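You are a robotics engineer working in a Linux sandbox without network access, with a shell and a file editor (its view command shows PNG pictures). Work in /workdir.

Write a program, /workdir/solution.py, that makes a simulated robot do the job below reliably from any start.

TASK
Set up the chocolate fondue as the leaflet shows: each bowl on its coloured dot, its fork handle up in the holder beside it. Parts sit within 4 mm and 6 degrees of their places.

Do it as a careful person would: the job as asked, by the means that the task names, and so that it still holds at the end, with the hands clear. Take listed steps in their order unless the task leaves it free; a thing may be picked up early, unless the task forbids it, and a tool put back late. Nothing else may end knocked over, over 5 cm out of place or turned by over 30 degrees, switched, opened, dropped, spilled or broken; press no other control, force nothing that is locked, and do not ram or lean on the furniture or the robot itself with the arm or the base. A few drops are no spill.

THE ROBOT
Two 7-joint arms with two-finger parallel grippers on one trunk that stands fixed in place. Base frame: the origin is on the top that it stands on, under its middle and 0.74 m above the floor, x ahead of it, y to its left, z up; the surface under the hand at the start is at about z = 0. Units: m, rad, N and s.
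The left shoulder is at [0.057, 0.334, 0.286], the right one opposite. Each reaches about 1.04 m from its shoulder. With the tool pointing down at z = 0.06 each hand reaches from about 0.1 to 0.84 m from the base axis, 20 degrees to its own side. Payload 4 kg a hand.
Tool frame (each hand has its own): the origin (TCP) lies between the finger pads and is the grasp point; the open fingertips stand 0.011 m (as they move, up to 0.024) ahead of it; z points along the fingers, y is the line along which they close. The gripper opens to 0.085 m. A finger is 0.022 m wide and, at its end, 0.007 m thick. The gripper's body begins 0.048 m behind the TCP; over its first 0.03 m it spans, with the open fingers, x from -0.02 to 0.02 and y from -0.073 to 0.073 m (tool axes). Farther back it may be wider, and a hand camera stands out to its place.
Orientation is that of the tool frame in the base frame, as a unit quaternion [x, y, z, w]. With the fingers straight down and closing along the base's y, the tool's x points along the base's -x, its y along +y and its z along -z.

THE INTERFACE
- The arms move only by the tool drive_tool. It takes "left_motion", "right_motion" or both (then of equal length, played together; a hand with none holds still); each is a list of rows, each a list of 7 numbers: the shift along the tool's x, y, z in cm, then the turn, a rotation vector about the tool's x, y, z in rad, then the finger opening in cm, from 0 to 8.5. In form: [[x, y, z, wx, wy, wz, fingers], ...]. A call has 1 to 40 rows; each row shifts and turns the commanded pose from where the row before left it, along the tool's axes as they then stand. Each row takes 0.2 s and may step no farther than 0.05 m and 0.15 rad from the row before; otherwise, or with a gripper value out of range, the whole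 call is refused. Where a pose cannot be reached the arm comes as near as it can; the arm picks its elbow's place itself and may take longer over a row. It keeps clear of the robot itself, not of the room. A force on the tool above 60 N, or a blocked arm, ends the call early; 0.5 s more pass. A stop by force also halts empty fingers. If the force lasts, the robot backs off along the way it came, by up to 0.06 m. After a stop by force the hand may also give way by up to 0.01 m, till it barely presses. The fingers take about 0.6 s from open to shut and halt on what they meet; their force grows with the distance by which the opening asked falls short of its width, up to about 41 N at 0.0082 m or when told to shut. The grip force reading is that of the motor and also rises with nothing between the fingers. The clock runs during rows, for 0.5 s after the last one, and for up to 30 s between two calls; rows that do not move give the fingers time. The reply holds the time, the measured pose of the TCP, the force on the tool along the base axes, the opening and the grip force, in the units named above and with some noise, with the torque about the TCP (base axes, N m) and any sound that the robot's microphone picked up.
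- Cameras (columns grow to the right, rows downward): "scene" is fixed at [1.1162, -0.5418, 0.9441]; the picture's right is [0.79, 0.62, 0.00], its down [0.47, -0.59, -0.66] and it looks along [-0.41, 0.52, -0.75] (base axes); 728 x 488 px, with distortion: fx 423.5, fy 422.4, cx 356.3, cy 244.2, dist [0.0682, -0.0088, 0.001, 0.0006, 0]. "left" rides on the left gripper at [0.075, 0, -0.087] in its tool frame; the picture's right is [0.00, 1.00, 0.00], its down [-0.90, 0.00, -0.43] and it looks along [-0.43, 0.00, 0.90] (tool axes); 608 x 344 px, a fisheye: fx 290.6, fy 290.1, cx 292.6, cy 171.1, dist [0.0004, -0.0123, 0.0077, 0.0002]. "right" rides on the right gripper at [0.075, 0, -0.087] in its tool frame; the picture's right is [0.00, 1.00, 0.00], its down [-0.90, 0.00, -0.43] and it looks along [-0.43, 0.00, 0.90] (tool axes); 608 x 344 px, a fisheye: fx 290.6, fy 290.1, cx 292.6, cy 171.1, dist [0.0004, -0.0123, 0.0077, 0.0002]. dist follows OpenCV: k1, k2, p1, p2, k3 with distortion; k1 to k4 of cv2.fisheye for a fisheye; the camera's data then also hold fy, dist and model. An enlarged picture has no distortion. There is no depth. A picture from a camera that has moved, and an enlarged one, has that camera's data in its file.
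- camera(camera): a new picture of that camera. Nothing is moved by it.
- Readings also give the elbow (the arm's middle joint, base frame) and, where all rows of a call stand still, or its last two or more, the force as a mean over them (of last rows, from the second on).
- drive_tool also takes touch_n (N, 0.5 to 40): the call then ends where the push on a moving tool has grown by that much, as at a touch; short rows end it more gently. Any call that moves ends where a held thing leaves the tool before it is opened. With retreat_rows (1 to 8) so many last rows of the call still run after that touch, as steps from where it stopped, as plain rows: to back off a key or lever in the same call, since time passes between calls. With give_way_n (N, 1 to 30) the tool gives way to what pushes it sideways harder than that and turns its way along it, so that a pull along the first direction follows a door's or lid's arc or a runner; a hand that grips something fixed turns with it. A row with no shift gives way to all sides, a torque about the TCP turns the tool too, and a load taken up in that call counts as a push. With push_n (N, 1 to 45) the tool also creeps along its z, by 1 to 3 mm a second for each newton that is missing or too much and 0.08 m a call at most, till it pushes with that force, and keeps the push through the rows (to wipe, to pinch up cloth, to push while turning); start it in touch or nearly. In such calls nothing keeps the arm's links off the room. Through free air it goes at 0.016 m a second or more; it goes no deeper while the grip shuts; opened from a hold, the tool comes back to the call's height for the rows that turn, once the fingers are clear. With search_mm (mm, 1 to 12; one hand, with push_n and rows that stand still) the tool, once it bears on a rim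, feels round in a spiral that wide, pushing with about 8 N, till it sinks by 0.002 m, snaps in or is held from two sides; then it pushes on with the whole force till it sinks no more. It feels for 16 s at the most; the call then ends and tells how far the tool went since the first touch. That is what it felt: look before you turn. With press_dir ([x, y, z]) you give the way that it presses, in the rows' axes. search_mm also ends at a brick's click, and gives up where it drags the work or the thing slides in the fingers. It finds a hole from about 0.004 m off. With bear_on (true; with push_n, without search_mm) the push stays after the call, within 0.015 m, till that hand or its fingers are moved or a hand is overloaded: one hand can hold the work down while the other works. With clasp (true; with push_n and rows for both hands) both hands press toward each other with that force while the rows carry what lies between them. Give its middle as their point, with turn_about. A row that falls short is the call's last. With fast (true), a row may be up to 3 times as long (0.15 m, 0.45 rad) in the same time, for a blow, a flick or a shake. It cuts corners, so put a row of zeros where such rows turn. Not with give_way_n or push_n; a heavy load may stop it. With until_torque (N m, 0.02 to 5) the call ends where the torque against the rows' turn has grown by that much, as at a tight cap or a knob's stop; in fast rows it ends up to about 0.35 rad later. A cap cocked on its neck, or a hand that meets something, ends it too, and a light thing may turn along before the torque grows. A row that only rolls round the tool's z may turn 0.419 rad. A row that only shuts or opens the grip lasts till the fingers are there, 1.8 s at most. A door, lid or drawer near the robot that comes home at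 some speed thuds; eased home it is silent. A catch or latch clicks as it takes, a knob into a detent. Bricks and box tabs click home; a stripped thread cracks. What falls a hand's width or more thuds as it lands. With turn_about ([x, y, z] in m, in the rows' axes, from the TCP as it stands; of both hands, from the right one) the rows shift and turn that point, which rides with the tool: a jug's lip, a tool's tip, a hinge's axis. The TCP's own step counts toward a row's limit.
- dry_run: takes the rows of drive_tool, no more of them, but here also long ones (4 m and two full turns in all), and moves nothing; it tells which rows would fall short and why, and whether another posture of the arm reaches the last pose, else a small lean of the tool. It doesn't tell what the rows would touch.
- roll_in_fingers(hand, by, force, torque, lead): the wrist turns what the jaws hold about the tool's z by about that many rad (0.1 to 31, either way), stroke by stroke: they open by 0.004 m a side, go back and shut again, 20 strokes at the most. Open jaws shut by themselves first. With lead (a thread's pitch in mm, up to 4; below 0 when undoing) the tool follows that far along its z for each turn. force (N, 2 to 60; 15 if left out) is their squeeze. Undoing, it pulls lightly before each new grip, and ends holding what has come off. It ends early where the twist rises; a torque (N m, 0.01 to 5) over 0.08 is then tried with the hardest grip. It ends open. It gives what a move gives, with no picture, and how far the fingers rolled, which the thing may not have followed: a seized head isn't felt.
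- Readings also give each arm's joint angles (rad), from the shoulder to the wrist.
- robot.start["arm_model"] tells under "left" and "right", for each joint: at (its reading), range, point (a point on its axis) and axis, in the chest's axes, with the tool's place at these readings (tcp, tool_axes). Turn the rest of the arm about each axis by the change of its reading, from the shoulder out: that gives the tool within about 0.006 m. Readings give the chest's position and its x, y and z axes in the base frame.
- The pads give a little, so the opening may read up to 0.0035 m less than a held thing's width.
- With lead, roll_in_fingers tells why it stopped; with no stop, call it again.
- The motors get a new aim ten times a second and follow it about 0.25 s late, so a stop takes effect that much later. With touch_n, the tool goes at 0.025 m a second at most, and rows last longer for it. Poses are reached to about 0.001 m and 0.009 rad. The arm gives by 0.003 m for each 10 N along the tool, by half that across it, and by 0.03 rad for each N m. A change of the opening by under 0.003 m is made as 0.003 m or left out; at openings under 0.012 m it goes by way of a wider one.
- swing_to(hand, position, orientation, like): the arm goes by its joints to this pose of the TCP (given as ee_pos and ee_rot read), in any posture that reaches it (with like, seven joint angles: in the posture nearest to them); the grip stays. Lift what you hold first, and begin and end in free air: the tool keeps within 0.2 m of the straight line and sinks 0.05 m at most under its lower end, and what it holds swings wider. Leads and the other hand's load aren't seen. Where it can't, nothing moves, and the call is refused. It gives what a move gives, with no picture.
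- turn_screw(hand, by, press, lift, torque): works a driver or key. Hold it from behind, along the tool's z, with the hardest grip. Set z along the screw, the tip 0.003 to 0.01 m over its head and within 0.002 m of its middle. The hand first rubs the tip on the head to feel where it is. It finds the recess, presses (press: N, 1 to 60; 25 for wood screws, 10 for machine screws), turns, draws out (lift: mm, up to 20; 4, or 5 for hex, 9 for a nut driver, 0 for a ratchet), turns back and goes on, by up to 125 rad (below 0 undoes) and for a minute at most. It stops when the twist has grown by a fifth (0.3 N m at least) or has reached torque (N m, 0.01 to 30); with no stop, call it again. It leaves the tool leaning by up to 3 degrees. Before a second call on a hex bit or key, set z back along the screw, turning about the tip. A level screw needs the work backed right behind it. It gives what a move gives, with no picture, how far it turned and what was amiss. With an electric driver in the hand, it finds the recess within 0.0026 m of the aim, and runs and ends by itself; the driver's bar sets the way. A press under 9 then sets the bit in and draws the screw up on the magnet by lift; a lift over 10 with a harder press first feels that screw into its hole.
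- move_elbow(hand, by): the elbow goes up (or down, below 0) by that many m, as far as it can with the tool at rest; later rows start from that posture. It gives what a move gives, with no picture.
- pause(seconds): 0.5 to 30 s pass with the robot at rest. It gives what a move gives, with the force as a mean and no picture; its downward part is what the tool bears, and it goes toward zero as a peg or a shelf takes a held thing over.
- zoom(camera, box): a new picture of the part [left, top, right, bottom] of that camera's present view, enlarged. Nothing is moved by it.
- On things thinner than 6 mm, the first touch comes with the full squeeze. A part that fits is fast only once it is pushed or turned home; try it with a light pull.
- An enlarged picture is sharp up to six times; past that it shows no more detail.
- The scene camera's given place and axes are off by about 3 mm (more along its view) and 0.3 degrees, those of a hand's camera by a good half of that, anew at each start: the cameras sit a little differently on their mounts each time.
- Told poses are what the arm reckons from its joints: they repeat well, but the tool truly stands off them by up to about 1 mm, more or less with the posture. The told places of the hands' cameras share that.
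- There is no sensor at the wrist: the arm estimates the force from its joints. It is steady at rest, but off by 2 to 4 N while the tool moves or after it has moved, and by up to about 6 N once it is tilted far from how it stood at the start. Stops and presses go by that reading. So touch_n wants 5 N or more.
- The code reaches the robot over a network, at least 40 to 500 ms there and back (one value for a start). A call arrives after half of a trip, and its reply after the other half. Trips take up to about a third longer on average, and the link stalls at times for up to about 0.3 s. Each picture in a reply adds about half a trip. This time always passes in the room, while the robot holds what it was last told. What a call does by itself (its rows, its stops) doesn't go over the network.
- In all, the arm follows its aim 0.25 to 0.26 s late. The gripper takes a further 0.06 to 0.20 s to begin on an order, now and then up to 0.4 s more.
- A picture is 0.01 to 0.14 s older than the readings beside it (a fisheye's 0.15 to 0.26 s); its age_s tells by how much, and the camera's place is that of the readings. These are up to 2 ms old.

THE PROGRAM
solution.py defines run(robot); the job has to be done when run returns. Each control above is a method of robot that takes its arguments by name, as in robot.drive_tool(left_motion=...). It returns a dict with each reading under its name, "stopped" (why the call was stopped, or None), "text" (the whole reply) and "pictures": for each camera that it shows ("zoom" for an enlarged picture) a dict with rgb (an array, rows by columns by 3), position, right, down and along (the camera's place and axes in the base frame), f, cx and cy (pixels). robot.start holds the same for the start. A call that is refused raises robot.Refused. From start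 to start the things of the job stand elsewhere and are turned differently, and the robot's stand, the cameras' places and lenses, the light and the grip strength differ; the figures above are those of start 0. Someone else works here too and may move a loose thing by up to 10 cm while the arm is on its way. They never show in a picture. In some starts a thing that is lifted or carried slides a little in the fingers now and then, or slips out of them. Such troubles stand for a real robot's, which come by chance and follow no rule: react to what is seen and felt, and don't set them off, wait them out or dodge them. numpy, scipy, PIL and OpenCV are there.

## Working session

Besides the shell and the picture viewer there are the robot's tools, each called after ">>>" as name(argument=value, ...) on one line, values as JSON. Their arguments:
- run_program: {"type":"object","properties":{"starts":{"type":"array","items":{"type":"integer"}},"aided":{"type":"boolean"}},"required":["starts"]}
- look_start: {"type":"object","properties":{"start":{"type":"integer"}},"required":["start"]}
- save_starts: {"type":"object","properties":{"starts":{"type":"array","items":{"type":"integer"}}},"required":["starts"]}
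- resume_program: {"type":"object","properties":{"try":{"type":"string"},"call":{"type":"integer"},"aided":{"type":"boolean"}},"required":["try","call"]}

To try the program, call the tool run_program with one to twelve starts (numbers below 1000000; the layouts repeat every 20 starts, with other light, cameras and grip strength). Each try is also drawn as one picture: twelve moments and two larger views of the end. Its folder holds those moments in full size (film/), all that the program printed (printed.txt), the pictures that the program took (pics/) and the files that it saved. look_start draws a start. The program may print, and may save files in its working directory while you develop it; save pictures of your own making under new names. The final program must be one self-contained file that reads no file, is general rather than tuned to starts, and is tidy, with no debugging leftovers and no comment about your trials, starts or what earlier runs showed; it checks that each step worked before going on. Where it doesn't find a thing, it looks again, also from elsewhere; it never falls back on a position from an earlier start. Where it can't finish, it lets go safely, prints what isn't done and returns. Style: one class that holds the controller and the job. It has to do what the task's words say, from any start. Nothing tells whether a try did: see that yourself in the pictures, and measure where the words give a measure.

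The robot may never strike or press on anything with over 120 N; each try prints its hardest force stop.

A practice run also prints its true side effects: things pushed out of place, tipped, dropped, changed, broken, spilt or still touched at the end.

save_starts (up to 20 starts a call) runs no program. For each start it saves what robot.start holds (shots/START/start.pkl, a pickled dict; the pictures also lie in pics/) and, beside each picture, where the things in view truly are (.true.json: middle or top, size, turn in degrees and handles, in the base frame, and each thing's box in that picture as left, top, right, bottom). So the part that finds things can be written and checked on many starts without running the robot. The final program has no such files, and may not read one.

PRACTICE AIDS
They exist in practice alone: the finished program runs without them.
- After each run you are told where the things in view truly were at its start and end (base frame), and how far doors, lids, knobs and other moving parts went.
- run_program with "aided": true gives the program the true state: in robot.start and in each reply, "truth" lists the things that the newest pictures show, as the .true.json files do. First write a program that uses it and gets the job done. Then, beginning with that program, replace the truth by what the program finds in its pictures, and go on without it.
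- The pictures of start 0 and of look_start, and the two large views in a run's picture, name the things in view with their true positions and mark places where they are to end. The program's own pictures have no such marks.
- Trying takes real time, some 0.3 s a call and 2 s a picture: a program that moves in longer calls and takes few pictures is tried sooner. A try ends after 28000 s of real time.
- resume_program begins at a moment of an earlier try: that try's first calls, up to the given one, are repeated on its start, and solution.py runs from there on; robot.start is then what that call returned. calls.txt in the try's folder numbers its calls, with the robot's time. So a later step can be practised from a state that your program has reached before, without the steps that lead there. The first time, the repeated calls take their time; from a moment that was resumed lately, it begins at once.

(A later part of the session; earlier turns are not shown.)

```bash
cd /workdir && cat src/e_job.py
```

```text
# ---------------------------------------------------------------- the controller and the job

HOVER = 0.07        # the hand looks at a part from so far before it grips
LIFT = 0.055        # and lifts it straight up by so much
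ROOM = 0.015        # kept around the hand and its load on the way
SAG = 0.02          # kept under the load besides, since it may slide in the fingers
FULL_OPENING = 0.085
LONGEST_REACH = 0.724
PARKING = np.array([0.42, 0.42, 0.32])


class Fondue:
    """Keeps a model of what stands on the table, plans the arms' ways through it, and does the job."""

    def __init__(self, robot):
        start = robot.start
        chest = axes_pose(start["chest position"], start["chest axes"])
        self.robot = robot
        self.tool, self.angles, self.width, self.force = {}, {}, {}, {}
        self.note(start)
        self.arm = {hand: make_arm(start["arm_model"][hand], chest) for hand in HANDS}
        self.told_mount = {hand: invert(self.tool[hand]) @ told_pose(start["pictures"][hand]) for hand in HANDS}
        self.mount = dict(self.told_mount)
        self.cast = {hand: colour_cast(start["pictures"][hand]["rgb"]) for hand in HANDS}
        self.opening = {hand: FULL_OPENING for hand in HANDS}
        self.held = {hand: None for hand in HANDS}
        self.grasp = {}         # the held part's pose in the tool's axes
        self.pose = {}          # where each thing that isn't held was last seen
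        self.row = along(0, 0.5)
        self.keep_out = [(TABLE, along(2, TALLEST * MM))]
        self.done = set()
        self.missed = set()     # not seen again where it was
        self.facing = {}        # the heading of a flat side of each standing fork's head
        self.grips_tried = {}   # how often each hand has used each grip on a part
        self.rightings = dict.fromkeys(FORKS, 0)
        self.random = np.random.default_rng(0)

    # ------------------------------------------------------------ moving

    def note(self, reply):
        for hand in HANDS:
            turn = Rotation.from_quat(reply[hand + "_ee_rot"]).as_rotvec()
            self.tool[hand] = rigid(reply[hand + "_ee_pos"], turn)
            self.angles[hand] = np.array(reply[hand + "_joint angles"])
            self.width[hand] = reply[hand + "_grip_width"]
            self.force[hand] = reply[hand + "_contact_force"]
        return reply["stopped"]

    def act(self, hand, control, /, **arguments):
        """Move a hand by one of the robot's controls. Tells why it stopped early, or None."""
        stopped, name = self.note(control(**arguments)), self.held[hand]
        if name and (self.width[hand] < PARTS[name]["width"] - 0.0045 or "left the tool" in (stopped or "")):
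            self.pose[name], self.held[hand] = self.held_pose(hand), None
            self.missed.add(name)
            raise RuntimeError(f"the {name} slipped out")
        return stopped

    def drive(self, hand, path, **options):
        """Send the tool along poses, one a row."""
        steps = invert(np.concatenate([self.tool[hand][None], path[:-1]])) @ path
        rows = np.c_[100 * steps[:, :3, 3], turn_of(steps), np.full(len(path), 100 * self.opening[hand])].tolist()
        for first in range(0, len(rows), 40):
            stopped = self.act(hand, self.robot.drive_tool, **{hand + "_motion": rows[first:first + 40]}, **options)
            if stopped:
                return stopped
        return None

    def swing_through(self, hand, steps):
        """Send the arm through rows of joint angles."""
        for angles, pose in zip(steps, forward(self.arm[hand], steps)[0]):
            stopped = self.act(hand, self.robot.swing_to, hand=hand, position=pose[:3, 3].tolist(),
                               orientation=Rotation.from_rotvec(turn_of(pose)).as_quat().tolist(), like=angles.tolist())
            if stopped:
                return stopped
        return None

    def straight(self, hand, goal, pace=0.02, **options):
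        return self.drive(hand, stretch(self.tool[hand], goal, pace), **options)

    def set_fingers(self, hand, opening):
        if opening != self.opening[hand]:
            self.opening[hand] = opening
            self.drive(hand, self.tool[hand][None])

    def held_pose(self, hand):
        return self.tool[hand] @ self.grasp[self.held[hand]]

    def solids(self, hand, without=None):
        """All known things that a hand may run into, or that may hide something from it."""
        other = OTHER[hand]
        found = [(POLE, np.eye(4)), (make_solid(boxes=hand_boxes(self.width[other])), self.tool[other])]
        own, corners = (links(self.arm[each], self.angles[each][None])[0][0] for each in (hand, other))
        for a, b in [own[:2], *zip(corners, corners[1:])]:
            found.append((make_solid([(0, 0, 0, 48, -20, length(b - a) / MM + 20)]), pointing(a, b - a)))
        found += [(SHAPES[name], pose) for name, pose in self.pose.items() if name != without]
        if self.held[other] not in (None, without):
            found.append((SHAPES[self.held[other]], self.held_pose(other)))
        return found

    def clearance(self, hand, poses, width=None, without=None):
        """The least gap between the gripper and anything else, for each tool pose."""
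        balls = hand_balls(self.width[hand] if width is None else width)
        return (gaps(self.keep_out + self.solids(hand, without), apply(poses, balls[:, :3])) - balls[:, 3]).min(-1)

    def way_gaps(self, hand, poses):
        """The same for the gripper together with its load, also if that should sag."""
        least, name = self.clearance(hand, poses), self.held[hand]
        for sag in (0, SAG) if name else ():
            balls = PARTS[name]["balls"]
            centres = apply(along(2, -sag) @ poses @ self.grasp[name], balls[:, :3])
            gap = gaps(self.keep_out + self.solids(hand), centres) - balls[:, 3]
            least = np.minimum(least, gap.min(-1) + sag / 2)
        return least

    def link_gaps(self, hand, angles):
        """The same for the arm's links, for rows of joint angles."""
        return gaps(self.keep_out + self.solids(hand), links(self.arm[hand], angles)[1]).min(1) - 0.042

    def wrist_reach(self, hand, poses):
        return poses[..., :3, 3] - 0.31 * poses[..., :3, 2] - self.arm[hand]["points"][1]

    def awkwardness(self, hand, poses):
        """A cost for tool poses that stretch or fold the arm or twist the wrist; endless out of reach."""
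        wrist = self.wrist_reach(hand, poses)
        reach = length(wrist)
        outward = (poses[..., :2, 0] * wrist[..., :2]).sum(-1) / length(wrist[..., :2])
        cost = np.interp(reach, [0.25, 0.33, 0.4, 0.69, 0.73], [6, 0.7, 0, 0, 2.4]) + 2 * np.maximum(-0.4 - outward, 0)
        return np.where(reach < LONGEST_REACH, cost, np.inf)

    def nearer_hand(self, point):
        """The hand whose shoulder is nearer to a point, unless it is too near."""
        reach = {hand: length((point - self.arm[hand]["points"][1])[:2]) for hand in HANDS}
        return min(HANDS, key=lambda hand: reach[hand] + (reach[hand] < 0.27))

    def effort(self, hand, poses):
        """A cost for the way to tool poses, higher where the direct way would strain the arm."""
        flat = poses.reshape(-1, 4, 4)
        angles = np.tile(self.angles[hand], (len(flat), 1))
        for _ in range(12):
            angles = approach(self.arm[hand], angles, flat)[0]
        distance, angle = apart(self.tool[hand], poses)
        return 2 * distance + 0.25 * angle + np.clip(8 * (strain(angles) - 0.9), 0, 1.2).reshape(distance.shape)

    def raised(self, hand, pose, height):
        """A tool pose lifted to a height, and moved toward or from the shoulder as far as the arm needs."""
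        pose = along(2, max(height - pose[2, 3], 0)) @ pose
        wrist = self.wrist_reach(hand, pose)
        least, most = np.sqrt(np.maximum(np.array([0.3, 0.705]) ** 2 - wrist[2] ** 2, 0.01)) / length(wrist[:2])
        return rigid([*wrist[:2] * (np.clip(1, least, most) - 1), 0]) @ pose

    def ways(self, hand, goal):
        """Ways to a tool pose, the plainest first: straight, by ever greater heights, then with a change of posture."""
        start, arm = self.tool[hand], self.arm[hand]
        pace = 0.03 if self.held[hand] else 0.045
        heights = max(start[2, 3], goal[2, 3]) + np.array([0, 0.03, 0.06, 0.1, 0.15, 0.21, 0.28])
        corners = [(start, goal)] + [(self.raised(hand, start, z), self.raised(hand, goal, z)) for z in heights[heights < 0.5]]
        ramps = [(stretch(start, first, pace), stretch(last, goal, pace)) for first, last in corners]
        for (first, last), (up, down) in zip(corners, ramps):
            for long_way in (False, True):
                yield [np.concatenate([up, stretch(first, last, pace, long_way), down])]
        ends = postures(arm, goal)
        for (up, down), end in itertools.product(ramps, ends):
            before, after = follow(arm, self.angles[hand], up), follow(arm, end, down[::-1])
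            if before is not None and after is not None:
                yield [up, swing(arm, before[-1], after[-1]), down]

    def route(self, hand, goal, room=ROOM, most_strain=1.0):
        """A free way to a tool pose that the arm can follow, or None.

        Further poses may come with the goal, which the arm must be able to go on to from there.
        Near its ends, a way needs no more room than there is at those ends.
        """
        arm, sequel = self.arm[hand], goal.reshape(-1, 4, 4)
        for way in self.ways(hand, sequel[0]):
            trail = trace(arm, self.angles[hand], way)
            if trail is None or strain(trail[-1]) > most_strain:
                continue
            gap = self.link_gaps(hand, trail)
            if gap.min() < min(room, gap[0] - 0.002) or not self.can_go_on(hand, trail[-1], sequel, room):
                continue
            path = refined(forward(arm, trail)[0])
            gap = self.way_gaps(hand, path)
            gone = np.r_[0, np.cumsum(np.dot([1, 0.1], apart(path[:-1], path[1:])))]
            ends = np.minimum(gap[0] + 6 * room * gone, gap[-1] + 6 * room * (gone[-1] - gone))
            if (gap > np.minimum(room, ends) - 0.002).all():
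                return way
        return None

    def can_go_on(self, hand, angles, poses, room):
        """Whether an arm can go on from a posture through some tool poses, with room around its links."""
        trail = follow(self.arm[hand], angles, refined(poses))
        return trail is not None and self.link_gaps(hand, trail).min() > room

    def take_way(self, hand, goals):
        """Go to the first of some tool poses to which there is a way. Tells which one it was, or None."""
        for room, most_strain in ((ROOM, 1.0), (ROOM, np.inf), (ROOM / 3, np.inf)):
            for index, goal in enumerate(goals):
                way = self.route(hand, goal, room, most_strain)
                if way:
                    self.go(hand, way)
                    return index
            self.raise_elbow(hand)
        return None

    def travel(self, hand, goals):
        """The same, if need be after the other hand has made room, after a step aside, or by way of the parking place."""
        index, other = self.take_way(hand, goals), OTHER[hand]
        remedies = [lambda: self.withdraw(other), lambda: self.step_aside(hand, goals), lambda: self.withdraw(hand)]
        for remedy in remedies[1:] if self.held[other] else remedies:
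            if index is None and len(goals):
                remedy()
                index = self.take_way(hand, goals)
        if index is None:
            raise RuntimeError(f"the {hand} arm finds no free way")
        return index

    def withdraw(self, hand):
        """Take a hand to its parking place, if there is a way."""
        if not self.is_parked(hand) and self.take_way(hand, self.parking(hand)) is None:
            self.step_aside(hand, self.parking(hand))
            self.take_way(hand, self.parking(hand))

    def step_aside(self, hand, goals):
        """Make a short move to where an arm has more room; if possible, one after which there is a way to a goal."""
        start, steps = self.tool[hand], []
        for shift in self.random.normal(size=(90, 3)) * self.random.uniform(0.03, 0.1, (90, 1)):
            path = stretch(start, rigid(shift) @ start, 0.012)
            trail = follow(self.arm[hand], self.angles[hand], path)
            if trail is not None:
                gap = np.minimum(self.way_gaps(hand, path), self.link_gaps(hand, trail))
                if gap.min() > min(gap[0], ROOM) - 0.002:
                    steps.append((self.awkwardness(hand, path[-1]) - 30 * gap[-1], path, trail[-1]))
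        steps = sorted(steps, key=lambda step: step[0])[:12]
        helpful = (path for _, path, angles in steps if self.has_way_from(hand, path[-1], angles, goals[:3]))
        if steps:
            self.drive(hand, next(helpful, steps[0][1]), touch_n=12)

    def has_way_from(self, hand, pose, angles, goals):
        """Whether an arm would find a way to one of some goals if it stood otherwise."""
        now = self.tool[hand], self.angles[hand]
        self.tool[hand], self.angles[hand] = pose, angles
        found = any(self.route(hand, goal, ROOM, np.inf) for goal in goals)
        self.tool[hand], self.angles[hand] = now
        return found

    def go(self, hand, way):
        for stage in way:
            stopped = self.swing_through(hand, stage) if is_swing(stage) else self.drive(hand, stage)
            if stopped or not is_swing(stage) and apart(self.tool[hand], stage[-1])[0] > 0.01:
                raise RuntimeError(f"the {hand} arm was held up on its way ({stopped})")

    def raise_elbow(self, hand):
        """Bring an elbow that has drifted outward back up."""
        if abs(self.angles[hand][2]) > 0.5:
            try:
                self.note(self.robot.move_elbow(hand=hand, by=0.3))
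            except self.robot.Refused:
                pass

    def parking(self, hand):
        """Tool poses out of the way, the nearest first."""
        spots = rigid(PARKING * [1, SIDE[hand], 1]) @ about(2, full_turn(12)) @ DOWN
        return spots[np.argsort(self.awkwardness(hand, spots) + self.effort(hand, spots))[:6]]

    def is_parked(self, hand):
        return length(self.tool[hand][:3, 3] - PARKING * [1, SIDE[hand], 1]) < 0.03

    def park(self, hand):
        if not self.is_parked(hand):
            self.travel(hand, self.parking(hand))
            self.raise_elbow(hand)

    # ------------------------------------------------------------ looking

    def picture(self, hand, point=None, radius=None):
        """A hand camera's picture: all of it, or enlarged to so many metres around a point."""
        lens = self.robot.start["pictures"][hand]
        if radius is None:
            picture = self.robot.camera(camera=hand)["pictures"][hand]
        else:
            ahead = apply(invert(self.tool[hand] @ self.mount[hand]), point[None])[0]
< truncated lines 284-574 >
...ra doesn't see a fork's foot, and can't tell a leg's slide from its lean.
        """
        shape, pose, views = SHAPES[name], self.held_pose(hand), []
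        foot = apply(invert(self.mount[hand]), self.grasp[name][None, :3, 3])[0]
        from_outside = from_outside or foot[1] > 0.25 * foot[2]
        if from_outside:
            height = min(shape["high"][2], 0.1) / MM
            points = np.vstack([apply(pose, rod(0, height, 5) * MM), [mouth] * 2, mouth - [0, 0, 0.01]])
            for _ in range(2):
                self.watch(OTHER[hand], name, points, views)
            spread = np.array([0.003, 0.002, 0.002, 0.03, 0.04, 0.015])
        else:
            views.append(self.picture(hand, pose[:3, 3], 0.07 + shape["high"][0]))
            droop = 0.04 if name in ("ring", "pot") else 0.012
            spread = np.array([0.002, 0.0007, 0.002, droop, 0.03, droop])
        wide = np.maximum(2 * spread, [0.01, 0, 0.012, 0, 0.15, 0])
        find = self.locate(name, views, pose, spread, wide, self.tool[hand] @ along(2, 0.015))
        seen = find["edge"] > 0.52 and (from_outside or shape is not LEG or apart(pose, find["pose"])[0] < 0.003)
        if seen:
            self.grasp[name] = invert(self.tool[hand]) @ find["pose"]
        return self.measure_board(views) and seen

    def carry(self, hand, name):
        """Bring the part over its place. Tells by which of its turns it goes in."""
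        moves = self.placing_moves(name, self.place_of(name) @ invert(self.grasp[name]))
        order = cheapest(self.crowding(hand, name, moves) + self.effort(hand, moves[:, 0]), 8)
        return order[self.travel(hand, moves[order])]

    def lower(self, hand, goal, heights, force):
        """Go down to some heights over a tool pose, one after the other, until something is touched."""
        return any(self.straight(hand, along(2, height) @ goal, 0.003, touch_n=force) for height in heights)

    def put(self, hand, name):
        """Bring the held part into its place."""
        depth, unseen, failures, turn = PARTS[name]["depth"], 0, 0, self.carry(hand, name)
        for _ in range(9):
            expected = self.place_of(name)[turn] @ invert(self.grasp[name])
            mouth = self.place_of(name)[turn][:3, 3] + [0, 0, depth]
            if not self.measure_held(hand, name, mouth, (unseen + failures // 2) % 2):
                unseen += 1
                turn = self.carry(hand, name)
                continue
            goal = self.place_of(name)[turn] @ invert(self.grasp[name])
            distance, angle = apart(expected, goal)
            if distance > 0.008 or angle > 0.1:
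                turn = self.carry(hand, name)
                continue
            last = 0.008 if name in FORKS else -0.009
            self.lower(hand, goal, [depth + 0.014, depth + 0.008, depth + 0.004, last], min(8 + 2 * failures, 12))
            if self.tool[hand][2, 3] < goal[2, 3] + (0.016 if name in FORKS else min(0.45 * depth, 0.004)):
                return goal
            failures += 1
            self.rise(hand, goal[2, 3] + depth + SAG - self.tool[hand][2, 3])
        raise RuntimeError(f"the {name} doesn't go into its place")

    def stand_fork(self, hand, name, goal):
        """Let a fork go so that it leans toward the hand, and ease it upright with the shut fingertips."""
        leaning, behind, upright = fork_moves(goal, (goal @ self.grasp[name])[:3, 3])
        self.straight(hand, along(2, 0.004) @ leaning, 0.003)
        self.lower(hand, leaning, [-0.008], 8)
        self.let_go(hand)
        self.facing[name] = heading(upright[:3, 3] - behind[:3, 3])
        self.straight(hand, behind, 0.01)
        self.set_fingers(hand, 0)
        self.straight(hand, upright, 0.003)
        self.pose[name] = self.place_of(name)[0]
        self.straight(hand, drawn_back(upright), 0.01)

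    def right_fork(self, name):
        """Ease a fork that leans in its holder upright with the insides of the open fingers. Tells which hand."""
        self.rightings[name] += 1
        lean = self.pose[name][:3, 2] * [1, 1, 0]
        if length(lean) > 0.1 or name not in self.facing:
            self.facing[name] = heading(lean)
        way = self.facing[name] * (-1 if self.facing[name] @ lean > 0 else 1)
        bearing, play = np.arctan2(way[1], way[0]) + np.pi / 2, 9 * MM
        grips = np.array([grip(160, 12, tilt, 0, bearing, flip) for tilt in np.arange(-4, 5) * 0.3 for flip in (0, np.pi)])
        around = rigid(self.pose[name][:3, 3] + 0.16 * lean) @ grips
        pushes = rigid(np.outer([1.5 * MM - FORK_LEANING - play, FORK_UPRIGHT + play, FORK_UPRIGHT], way)) @ grips[:, None]
        moves = np.concatenate([around[:, None] @ along(2, [-0.045, 0]), rigid(self.place_of(name)[0, :3, 3]) @ pushes], 1)
        first = self.nearer_hand(self.pose[name][:3, 3])
        for hand in (first, OTHER[first]):
            self.park(OTHER[hand])
            order = cheapest(self.crowding(hand, name, moves) + self.effort(hand, moves[:, 0]), 8)
            if len(order):
                break
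        choice = order[self.travel(hand, moves[order])]
        self.set_fingers(hand, FULL_OPENING)
        if not self.measure_board([self.picture(hand, self.place_of(name)[0, :3, 3] + [0, 0, 0.03], 0.13)]):
            raise RuntimeError("the board is not where it was")
        self.set_fingers(hand, 0.012 + 2 * play)
        if self.straight(hand, around[choice], 0.005, touch_n=7):
            raise RuntimeError(f"the fingers don't go around the {name}")
        for push in pushes[choice]:
            self.straight(hand, rigid(self.place_of(name)[0, :3, 3]) @ push, 0.003)
        self.pose[name] = self.place_of(name)[0]
        self.straight(hand, self.tool[hand] @ along(2, -0.045), 0.01)
        return hand

    def let_go(self, hand):
        """Open the fingers as far as what is between them needs, and draw them back."""
        name, opening = self.held[hand], min(max(self.opening[hand], self.width[hand] + 0.006), FULL_OPENING)
        if name:
            self.pose[name], self.held[hand] = self.held_pose(hand), None
            opening = PARTS[name]["opening"] + 0.012 * (self.tool[hand][2, 2] > -0.5)
        self.set_fingers(hand, opening)
        self.straight(hand, drawn_back(self.tool[hand]), 0.012)

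    def misfit(self, name):
        """How far the middle of a part is from its place, and by how much it leans."""
        off = invert(self.place_of(name)) @ self.pose[name]
        off = off[np.argmin(length(turn_of(off)))]
        middle = np.array([0, 0, SHAPES[name]["high"][2] / 2])
        shift = apply(off, middle[None])[0] - middle
        return length(shift * [1, 1, 0.4 if name in FORKS else 1]), np.arccos(min(off[2, 2], 1))

    def is_placed(self, name):
        distance, lean = self.misfit(name)
        if name in FORKS:
            ease = np.clip((self.rightings[name] - 1) / 4, 0, 1)
            return lean < 0.025 + 0.025 * ease and distance < 0.0032 + 0.0008 * ease
        return lean < 0.07 and distance < 0.0035

    def locate_standing(self, name, views, pose):
        shape = SHAPES[name]
        spread, wide = leeway(shape, pose, 0.002, 0.002, 0.03, 0.03), leeway(shape, pose, 0.007, 0.004, 0.12, 0.3)
        return self.locate(name, views, pose, spread, wide, pose @ along(2, PARTS[name]["depth"]))

    def check(self, hand, name):
        """Look from two or three sides whether a part stands in its place."""
        views = []
        for count in (1, 2, 3):
            self.watch(hand, name, apply(self.pose[name], SHAPES[name]["edges"][::8, :3]), views)
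            if count == 1:
                continue
            self.measure_board(views)
            find = self.locate_standing(name, views, self.pose[name])
            if is_seen(find):
                self.pose[name] = find["pose"]
                if self.is_placed(name):
                    return
        if not is_seen(find):
            self.missed.add(name)
        raise RuntimeError(f"the {name} doesn't stand in its place")

    # ------------------------------------------------------------ the job

    def stopovers(self, hand):
        """Tool poses that set the held part on a free spot of the table: upright if the grip allows, else on its side."""
        name = self.held[hand]
        grasp, balls = self.grasp[name], PARTS[name]["balls"]
        upright = wrap(np.pi - np.arctan2(grasp[0, 2], grasp[2, 2]))
        lean = upright if abs(upright) < 0.95 and name not in FORKS else upright - np.sign(upright) * np.pi / 2
        tool = DOWN @ about(1, lean)
        centres = apply(tool @ grasp, balls[:, :3])
        tool = rigid([*-centres[:, :2].mean(0), (balls[:, 3] - centres[:, 2]).max()]) @ tool
        spots = np.array([[x, y, 0] for x in np.linspace(-0.22, 0.14, 7) for y in np.linspace(-0.39, 0.39, 14)])
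        tools = (self.row @ rigid(spots)[:, None] @ about(2, full_turn(8)) @ tool).reshape(-1, 4, 4)
        centres = apply(tools @ grasp, balls[:, :3])
        gap = (gaps(self.keep_out[1:] + self.solids(hand), centres) - balls[:, 3]).min(-1)
        free = (gap > 0.02) & (apply(invert(self.row), centres)[..., 0].max(-1) < 0.17)
        tools, gap = tools[free], gap[free]
        cost = self.crowding(hand, name, np.stack([along(2, LIFT) @ tools, tools], 1)) + self.effort(hand, tools) - 20 * gap
        return tools[cheapest(cost, 30)]

    def set_down(self, hand):
        """Put the held part on the table, so that it can be taken anew with a better grip."""
        name = self.held[hand]
        self.withdraw(OTHER[hand])
        goals, every = self.stopovers(hand), np.ones(len(PARTS[name]["grips"]), bool)
        placing = self.placing_costs(hand, name, every)[1].min(0)
        cost = [(self.picking_costs(hand, name, goal @ self.grasp[name])[1] + placing).min() for goal in goals]
        goals = goals[cheapest(np.minimum(cost, 30) + 0.05 * np.arange(len(goals)), 8)]
        moves = np.stack([along(2, LIFT) @ goals, goals], 1)
        self.lower(hand, goals[self.travel(hand, moves)], [0.004, -0.006], 6)
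        self.let_go(hand)
        self.missed.add(name)

    def recover(self):
        """Put down what is held, and draw the hands out of the work."""
        for hand in HANDS:
            if self.held[hand]:
                self.set_down(hand)
            elif self.clearance(hand, self.tool[hand][None])[0] < 0.004:
                self.let_go(hand)

    def attempt(self, what, step, times):
        """Try a step until it works. Tells whether it did."""
        for _ in range(times):
            try:
                self.recover()
                step()
                return True
            except (RuntimeError, self.robot.Refused) as trouble:
                print(f"{what}: {trouble}")
        return False

    def map_room(self):
        """Find the board and the leaflet behind it, and with them the room that the arms may use."""
        self.find("board")
        board = self.pose["board"]
        self.row = board @ about(2, np.pi * (board[:3, 0] @ board[:3, 3] < 0))
        backdrop, foot = self.row @ along(0, -0.1) @ LEAFLET_REST, self.row @ along(0, -0.16)
        self.keep_out = [(TABLE, np.eye(4)), (TABLE_ENDS, self.row), (BACKDROP, backdrop)]
        first = self.nearer_hand(board[:3, 3])
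        for hand in (first, OTHER[first]):
            self.park(OTHER[hand])
            views = self.survey(hand, (backdrop @ rigid([0.07, 0, 0.005]))[:3, 3])
            find = self.measure("leaflet", views, foot @ LEAFLET_REST, [0.025, 0.08, 0.002, 0.003, 0.005, 0.12], foot)
            if is_seen(find) and find["edge"] > 0.7:
                self.pose["leaflet"] = find["pose"]
                self.keep_out.pop()
                return

    def get_ready(self):
        self.map_room()
        for hand in HANDS:
            self.park(OTHER[hand])
            self.raise_elbow(hand)
            self.calibrate(hand)
            point = apply(self.row, np.array([[0.07, 0.33 * SIDE[hand], 0.02]]))[0]
            views = self.survey(hand, point)
            for name in KITS[hand]:
                self.spot(name, views, point, astray=False)

    def install(self, name):
        """Bring a part to its place, unless it seems to be there already, and check it."""
        if name in self.missed or name not in self.pose:
            self.find(name)
        if self.is_placed(name):
            hand = self.nearer_hand(self.pose[name][:3, 3])
            self.park(OTHER[hand])
        elif name in FORKS and apart(self.place_of(name)[0], self.pose[name])[0] < 0.008:
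            hand = self.right_fork(name)
        else:
            hand = self.take(name)
            self.rise(hand, LIFT)
            goal = self.put(hand, name)
            if name in FORKS:
                self.stand_fork(hand, name, goal)
                hand = OTHER[hand]
            else:
                self.let_go(hand)
        self.check(hand, name)
        self.done.add(name)

    def install_all(self):
        """Install the parts in their order. The forks begin on the right, as the hand reaches in from the left."""
        forks = sorted(FORKS, key=lambda name: self.place_of(name)[0, :3, 3] @ self.row[:3, :3] @ [-0.1, 1, 0])
        for name in [name for name in PARTS if name not in FORKS] + forks:
            if name not in self.done and self.done.issuperset(PARTS[name]["needs"]):
                self.attempt(name, lambda: self.install(name), 10 if name in FORKS else 7)

    def review(self):
        """Look over the board once more, and count as undone what may have left its place since."""
        self.park("left")
        views = self.survey("right", self.pose["board"][:3, 3] + [0, 0, 0.06], 0.38)
        self.measure_board(views)
        for name in self.done.intersection(list(PARTS)[5:]):
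            find = self.locate_standing(name, views, self.pose[name])
            distance = length(middle_of(SHAPES[name], find["pose"]) - middle_of(SHAPES[name], self.pose[name]))
            if find["shown"] > 0.5 and (not is_seen(find) or distance > 0.003):
                self.done.remove(name)

    def clear(self, hand):
        """Take a hand out of the work; what it could not put back is set down where it is."""
        if self.held[hand]:
            self.lower(hand, self.tool[hand], [-self.tool[hand][2, 3]], 8)
            self.let_go(hand)
        self.park(hand)

    def work(self):
        if self.attempt("getting ready", self.get_ready, 3):
            self.install_all()
            self.attempt("looking it over", self.review, 2)
            self.install_all()
        self.attempt("putting down", self.recover, 1)
        for hand in HANDS:
            try:
                self.clear(hand)
            except (RuntimeError, self.robot.Refused) as trouble:
                print(f"clearing the {hand} hand: {trouble}")
        undone = [name for name in PARTS if name not in self.done]
        print("Not done: " + ", ".join(undone) if undone else "The fondue is set up.")


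def run(robot):
    Fondue(robot).work()
```

```bash
cd /workdir && sed -n 280,580p src/e_job.py
```

```text
        if radius is None:
            picture = self.robot.camera(camera=hand)["pictures"][hand]
        else:
            ahead = apply(invert(self.tool[hand] @ self.mount[hand]), point[None])[0]
            size = np.array(lens["rgb"].shape[1::-1])
            half = np.clip(lens["f"] * np.arctan2(radius, length(ahead)), 52, size[1] / 2)
            centre = np.clip(pixels(lens, ahead), half, size - half)
            box = np.r_[centre - half, centre + half].astype(int).tolist()
            picture = self.robot.zoom(camera=hand, box=box)["pictures"]["zoom"]
        self.tool[hand] = told_pose(picture) @ invert(self.told_mount[hand])
        view = dict(picture, hand=hand, pose=self.tool[hand] @ self.mount[hand], cast=self.cast[hand], maps={},
                    blur=0.7 if radius is None else 1.0)
        view["free"] = hand_mask(view, self.width[hand], self.mount[hand])
        return view

    def sight_lines(self, hand, eyes, points, name, screens=()):
        """Which of the points of a thing can be seen from each eye, with all else in the way."""
        solids = [*screens, *self.solids(hand, name)]
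        if self.held[hand] not in (None, name):
            solids.append((SHAPES[self.held[hand]], self.held_pose(hand)))
        rays = eyes[..., None, :] - points
        reach = length(rays)[..., None]
        steps = np.minimum(np.r_[2:30:2.5, 30:260:7] * MM, 0.9 * reach) / reach
        return gaps(solids, points[:, None] + steps[..., None] * rays[..., None, :], 0.002).min(-1) > 0

    def measure(self, name, views, guess, spread, pivot=None):
        """Fit a thing near a guess, leaving out what other things hide of it."""
        shape, trimmed = SHAPES[name], []
        for view in views:
            points = apply(guess, outline(shape, view, (invert(view["pose"]) @ guess)[None])[0][0])
            trimmed.append(dict(view, in_sight=self.sight_lines(view["hand"], view["pose"][:3, 3], points, name)))
        return fit(shape, trimmed, guess, spread, pivot)

    def go_and_look(self, hand, points, distance, unlike=(), name=None, sideways=False):
        """Bring a camera to where it sees the points, from another side than in the earlier views."""
        point = points.mean(0)
        leans = (-0.6, -0.3, 1.0, 1.25) if sideways else (-0.3, 0, 0.2, 0.45)
        tools = (about(2, full_turn(18))[:, None] @ DOWN @ about(1, np.array(leans))).reshape(-1, 4, 4)
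        sights = (tools @ self.mount[hand] @ about(0, 0.17))[:, :3, 2]
        eyes = point - distance * sights
        tools[:, :3, 3] = eyes - apply(tools, self.mount[hand][None, :3, 3])[:, 0]
        cost = self.awkwardness(hand, tools) + self.effort(hand, tools)
        cost[self.clearance(hand, tools, FULL_OPENING) < ROOM] = np.inf
        cost += 8 * (1 - self.sight_lines(hand, eyes, points, name, self.keep_out[1:]).mean(-1))
        for view in unlike:
            earlier = point - view["pose"][:3, 3]
            if sideways:
                cost += 8 * np.maximum(abs(np.cos(np.arctan2(*sights.T[:2]) - np.arctan2(*earlier[:2]))) - 0.5, 0)
            else:
                cost += 12 * np.maximum(0.5 - length(sights - earlier / length(earlier)), 0)
        self.travel(hand, tools[cheapest(cost, 10)])
        self.set_fingers(hand, FULL_OPENING)

    def move_board(self, pose):
        """Note where the board is; the parts on it go along."""
        back = invert(self.pose.get("board", pose))
        self.pose["board"] = pose
        for name in PARTS.keys() & self.pose.keys():
            if (abs((back @ self.pose[name])[:2, 3]) < BOARD["high"][:2]).all():
                self.pose[name] = pose @ back @ self.pose[name]

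    def refit_fallen(self, name, views, pose):
        """Further fits of a part that may be propped up on something; a leg may also lie the other way round."""
        shape, finds = SHAPES[name], []
        tilt = 0.15 if shape["high"][2] > 0.08 else 0.3
        for guess in (pose, pose @ LEG_REVERSED) if shape is LEG and pose[2, 2] < 0.8 else (pose,):
            for size in (1, 0.5):
                finds.append(self.measure(name, views, guess, size * leeway(shape, guess, 0.007, 0.007, tilt, tilt)))
                guess = finds[-1]["pose"]
        return [dict(find, score=find["score"] - 0.03) for find in finds]

    def spot(self, name, views, point, astray=True):
        """Search the pictures for a thing around a point. Tells whether it is there, and notes its pose.

        A part that is astray may be on the table, a tray or the board, or in its place. Unless it stands
        upright, it must be seen from two sides.
        """
        shape, finds, astray = SHAPES[name], [], astray and name in PARTS
        heights = (0.003, 0.018) if astray else (0.017,) if name in FORKS else (0.005,) if name in PARTS else (0.0,)
        rests = [] if name in FORKS else [(np.eye(4), 1 if shape["round"] else 72)]
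        if not rests or astray and name not in ("ring", "pot"):
            rests.append((along(2, shape["high"][0]) @ about(1, np.pi / 2), 36))
        if astray and self.done.issuperset(PARTS[name]["needs"]):
            finds.append(self.locate_standing(name, views, self.place_of(name)[0]))
        taken = [(SHAPES[other], pose) for other, pose in self.pose.items()
                 if other not in self.missed | {name} and (SHAPES[other] is shape or astray and other == "board")]
        for view in views:
            for (rest, turns), height in itertools.product(rests, heights):
                for pose in scan(shape, view, along(2, height) @ rest, full_turn(turns), point):
                    finds.append(self.measure(name, views, pose, leeway(shape, pose, 0.004, 0.005, 0.03, 0.04)))
                    if astray and finds[-1]["paint"] > 0.35 and finds[-1]["sides"] > 1:
                        finds += self.refit_fallen(name, views, finds[-1]["pose"])
            finds = [find for find in finds if is_seen(find) and gaps(taken, middle_of(shape, find["pose"])) > 0.003
                     and (not astray or find["sides"] > 1 or find["pose"][2, 2] > 0.995)]
            best = max(finds, key=lambda find: find["score"] + 0.15 * astray * find["shown"], default=None)
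            if best and (best["score"] > 1 or not astray or view is views[-1]):
                if name == "board":
                    self.move_board(best["pose"])
                self.pose[name] = best["pose"]
                self.missed.discard(name)
                return True
        return False

    def survey(self, hand, point, distance=0.3):
        """Two pictures of the table around a point, from different sides."""
        views = []
        for _ in range(2):
            self.go_and_look(hand, np.array([point]), distance, views)
            views.append(self.picture(hand))
        return views

    def find(self, name):
        """Look for a thing where it was last, and then over all of the table."""
        last = middle_of(SHAPES[name], self.pose.get(name, self.row))
        spots = apply(self.row, np.array([[x, y, 0] for x in (-0.03, 0.12) for y in (-0.42, -0.21, 0, 0.21, 0.42)]))
        for x, y, _ in [last, *spots[np.argsort(length(spots - last))]]:
            point = np.array([x, y, 0.02])
            hand = self.nearer_hand(point)
            hand = OTHER[hand] if self.held[hand] else hand
            if not self.held[OTHER[hand]]:
                self.park(OTHER[hand])
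            if self.spot(name, self.survey(hand, point, 0.41 if name == "board" else 0.3), point):
                return
        raise RuntimeError(f"the {name} is nowhere to be seen")

    def calibrate(self, hand):
        """Find how a camera sits on its mount, from pictures of the board with the hand turned three ways."""
        board, views, finds = self.pose["board"], [], []
        outward = board[:3, 3] - self.arm[hand]["points"][1]
        turns = np.array([-1.7, 0, 1.7]) * (-1 if self.angles[hand][6] > 0 else 1)
        for turn, height in zip(turns + np.arctan2(outward[1], outward[0]) + np.pi, (0.13, 0.24, 0.13)):
            self.travel(hand, [rigid([*board[:2, 3], height]) @ about(2, turn) @ DOWN])
            views.append(self.picture(hand, board[:3, 3], 0.2))
            finds.append(self.measure("board", views[-1:], board, [0.005, 0.005, 0.004, 0.005, 0.005, 0.02]))
        if not all(map(is_seen, finds)):
            raise RuntimeError("the board is not where it was")
        board, fix = fit_mount(views, [find["pose"] for find in finds])
        self.mount[hand] = self.mount[hand] @ fix
        self.move_board(board)

    def locate(self, name, views, guess, spread, wide, pivot=None):
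        """Fit a thing within a spread of a guess; or within a wide one, if it fits clearly better there."""
        near = self.measure(name, views, guess, spread, pivot)
        far = self.measure(name, views, guess, wide, pivot) if near["edge"] < 0.75 else near
        if far["score"] > near["score"] + 0.06:
            return self.measure(name, views, far["pose"], spread, pivot)
        return near

    def measure_board(self, views):
        """Bring the board's pose up to date, as far as it shows, or look for it. Tells whether it has stayed put."""
        before, spread = self.pose["board"], np.array([0.002, 0.002, 0.001, 0.002, 0.002, 0.008])
        find = self.measure("board", views, before, spread)
        if find["shown"] > 0.1 and find["edge"] < 1.3 * min(find["shown"], 0.3):
            self.find("board")
        elif find["shown"] > 0.2:
            self.move_board(find["pose"])
        return apart(before, self.pose["board"])[0] < 0.004

    def still_there(self, name, view, update=True):
        """Whether a picture shows a thing where it is thought to be, or None if it can't tell."""
        shape, pose = SHAPES[name], self.pose[name]
        find = self.measure(name, [view], pose, leeway(shape, pose, 0.002, 0.001, 0.006, 0.025))
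        if is_seen(find):
            self.pose[name] = find["pose"] if update else pose
            return True
        return None if find["shown"] < 0.6 else False

    # ------------------------------------------------------------ picking

    def place_of(self, name):
        """The poses in which a part is in its place."""
        return self.pose["board"] @ PARTS[name]["place"] @ PARTS[name]["turns"]

    def crowding(self, hand, name, moves):
        """A cost for each series of tool poses that has the fingers around a part."""
        cost = self.awkwardness(hand, moves).max(-1)
        in_reach = np.isfinite(cost)
        gap = self.clearance(hand, moves[in_reach], PARTS[name]["opening"], name).min(-1)
        cost[in_reach] += np.where(gap > -1.5 * MM, 3 * np.exp(-gap / 0.003) + np.exp(-gap / 0.015), np.inf)
        return cost

    def placing_moves(self, name, places):
        """The tool poses that belong to putting a part in at some tool poses, from the one above it on."""
        moves = [along(2, up) @ places for up in (PARTS[name]["depth"] + SAG + 0.008, 0.02, 0)]
        if name in FORKS:
            leaning, behind, _ = fork_moves(places, self.place_of(name)[0, :3, 3])
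            return np.stack([*moves, leaning, drawn_back(leaning), behind], -3)
        return np.stack([*moves, drawn_back(places)], -3)

    def placing_costs(self, hand, name, styles):
        """The moves that put a part in its place and their costs, by the part's turn and the grip's style."""
        moves = self.placing_moves(name, self.place_of(name)[:, None] @ PARTS[name]["grips"])
        cost = np.full(moves.shape[:2], np.inf)
        cost[:, styles] = self.crowding(hand, name, moves[:, styles])
        return moves, cost

    def picking_costs(self, hand, name, pose):
        """The same for taking a part from a pose."""
        part = PARTS[name]
        picks = pose @ part["turns"][:, None] @ part["grips"]
        moves = np.stack([picks @ along(2, -HOVER), picks @ along(2, -0.02), picks, along(2, LIFT) @ picks], -3)
        askew = abs(picks[..., 2, 1])
        cost = np.where((askew < 0.55) & (picks[..., 2, 2] < -0.55), part["costs"] + 15 * askew, np.inf)
        usable = np.isfinite(cost)
        cost[usable] += self.crowding(hand, name, moves[usable])
        usable = np.isfinite(cost)
        cost[usable] += np.where(self.clearance(hand, moves[usable, 0], FULL_OPENING) > 0.004, 0, np.inf)
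        return moves, cost

    def plan_pick(self, hand, name, room, most):
        """A grip on a part and the way to it, or None.

        The part can be put in its place from that grip at no more than the given cost, if one is given.
        """
        moves, cost = self.picking_costs(hand, name, self.pose[name])
        cost += self.effort(hand, moves[..., 0, :, :]) + 2 * self.grips_tried.get((hand, name), 0)
        if most:
            places, place_cost = self.placing_costs(hand, name, np.isfinite(cost).any(0))
            place_cost[place_cost > most] = np.inf
            cost += place_cost.min(0)
        for turn, style in zip(*np.unravel_index(cheapest(cost, 12), cost.shape)):
            if not most or any(self.can_go_on(hand, angles, end, room)
                               for end in places[cheapest(place_cost[:, style], 8), style]
                               for angles in postures(self.arm[hand], end[0])):
                way = self.route(hand, moves[turn, style], room, 1.0 if room == ROOM else np.inf)
                if way:
                    return turn, style, way
        return None

    def reach_for(self, name):
        """Bring a hand over a part and see that it is there. Gives the hand and the grip."""
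        for _ in range(4):
            if name in self.missed or name not in self.pose:
                self.find(name)
            first = self.nearer_hand(middle_of(SHAPES[name], self.pose[name]))
            hands = sorted((first, OTHER[first]), key=lambda hand: np.sum(self.grips_tried.get((hand, name), 0)) // 2)
            demands = (ROOM, 3.5), (ROOM, np.inf), (ROOM / 3, np.inf), (ROOM / 3, None)
            for (room, most), hand in itertools.product(demands, hands):
                self.park(OTHER[hand])
                self.raise_elbow(hand)
                plan = self.plan_pick(hand, name, room, most)
                if plan:
                    break
            else:
                raise RuntimeError(f"there is no room to grip the {name}")
            turn, style, way = plan
            self.go(hand, way)
            self.set_fingers(hand, FULL_OPENING)
            middle = middle_of(SHAPES[name], self.pose[name])
            view = self.picture(hand, middle, 0.12)
            near = [other for other in PARTS if other in self.pose and other not in self.done | self.missed
                    and length(middle_of(SHAPES[other], self.pose[other]) - middle) < 0.12]
            seen = {other: self.still_there(other, view) for other in near}
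            gone = [other for other in near if seen[other] is False or other == name and not seen[other]]
            if not gone:
                self.grips_tried.setdefault((hand, name), np.zeros(len(PARTS[name]["grips"])))[style] += 1
                return hand, PARTS[name]["turns"][turn] @ PARTS[name]["grips"][style]
            self.missed.update(gone)
            views = self.survey(hand, middle * [1, 1, 0] + [0, 0, 0.02])
            for other in [kit[0] for kit in KITS.values() if name in kit] + gone:
                self.spot(other, views, middle)
        raise RuntimeError(f"the {name} doesn't stay where it was seen")

    def take(self, name):
        """Close a hand on a part. Tells which hand."""
        part = PARTS[name]
        hand, held_at = self.reach_for(name)
        goal = self.pose[name] @ held_at
        self.set_fingers(hand, part["opening"])
        blocked = self.straight(hand, goal @ along(2, -0.03)) or any(
            self.straight(hand, goal @ along(2, -back), 0.004, touch_n=9) for back in (0.012, 0))
        if not blocked or apart(self.tool[hand], goal)[0] < 0.002:
            self.set_fingers(hand, part["squeeze"])
        if abs(self.width[hand] - part["width"]) > 0.004:
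            self.missed.add(name)
            raise RuntimeError(f"the fingers didn't close on the {name}")
        self.grasp[name] = invert(goal) @ self.pose.pop(name)
        self.held[hand] = name
        return hand

    def rise(self, hand, height):
        self.straight(hand, along(2, height) @ self.tool[hand], 0.012)

    # ------------------------------------------------------------ placing

    def watch(self, hand, name, points, views):
        """Add a close picture of some points of a part, from a new side."""
        tall = name in FORKS or name == self.held[OTHER[hand]]
        self.go_and_look(hand, points, 0.27 if tall else 0.2, views, name, tall)
        views.append(self.picture(hand, points.mean(0), 0.12 if tall else 0.1))

    def measure_held(self, hand, name, mouth, from_outside):
        """See how the part sits in the fingers, and the board below it. Tells whether both were there.

        The hand's own camera doesn't see a fork's foot, and can't tell a leg's slide from its lean.
        """
        shape, pose, views = SHAPES[name], self.held_pose(hand), []
        foot = apply(invert(self.mount[hand]), self.grasp[name][None, :3, 3])[0]
        from_outside = from_outside or foot[1] > 0.25 * foot[2]
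        if from_outside:
            height = min(shape["high"][2], 0.1) / MM
```

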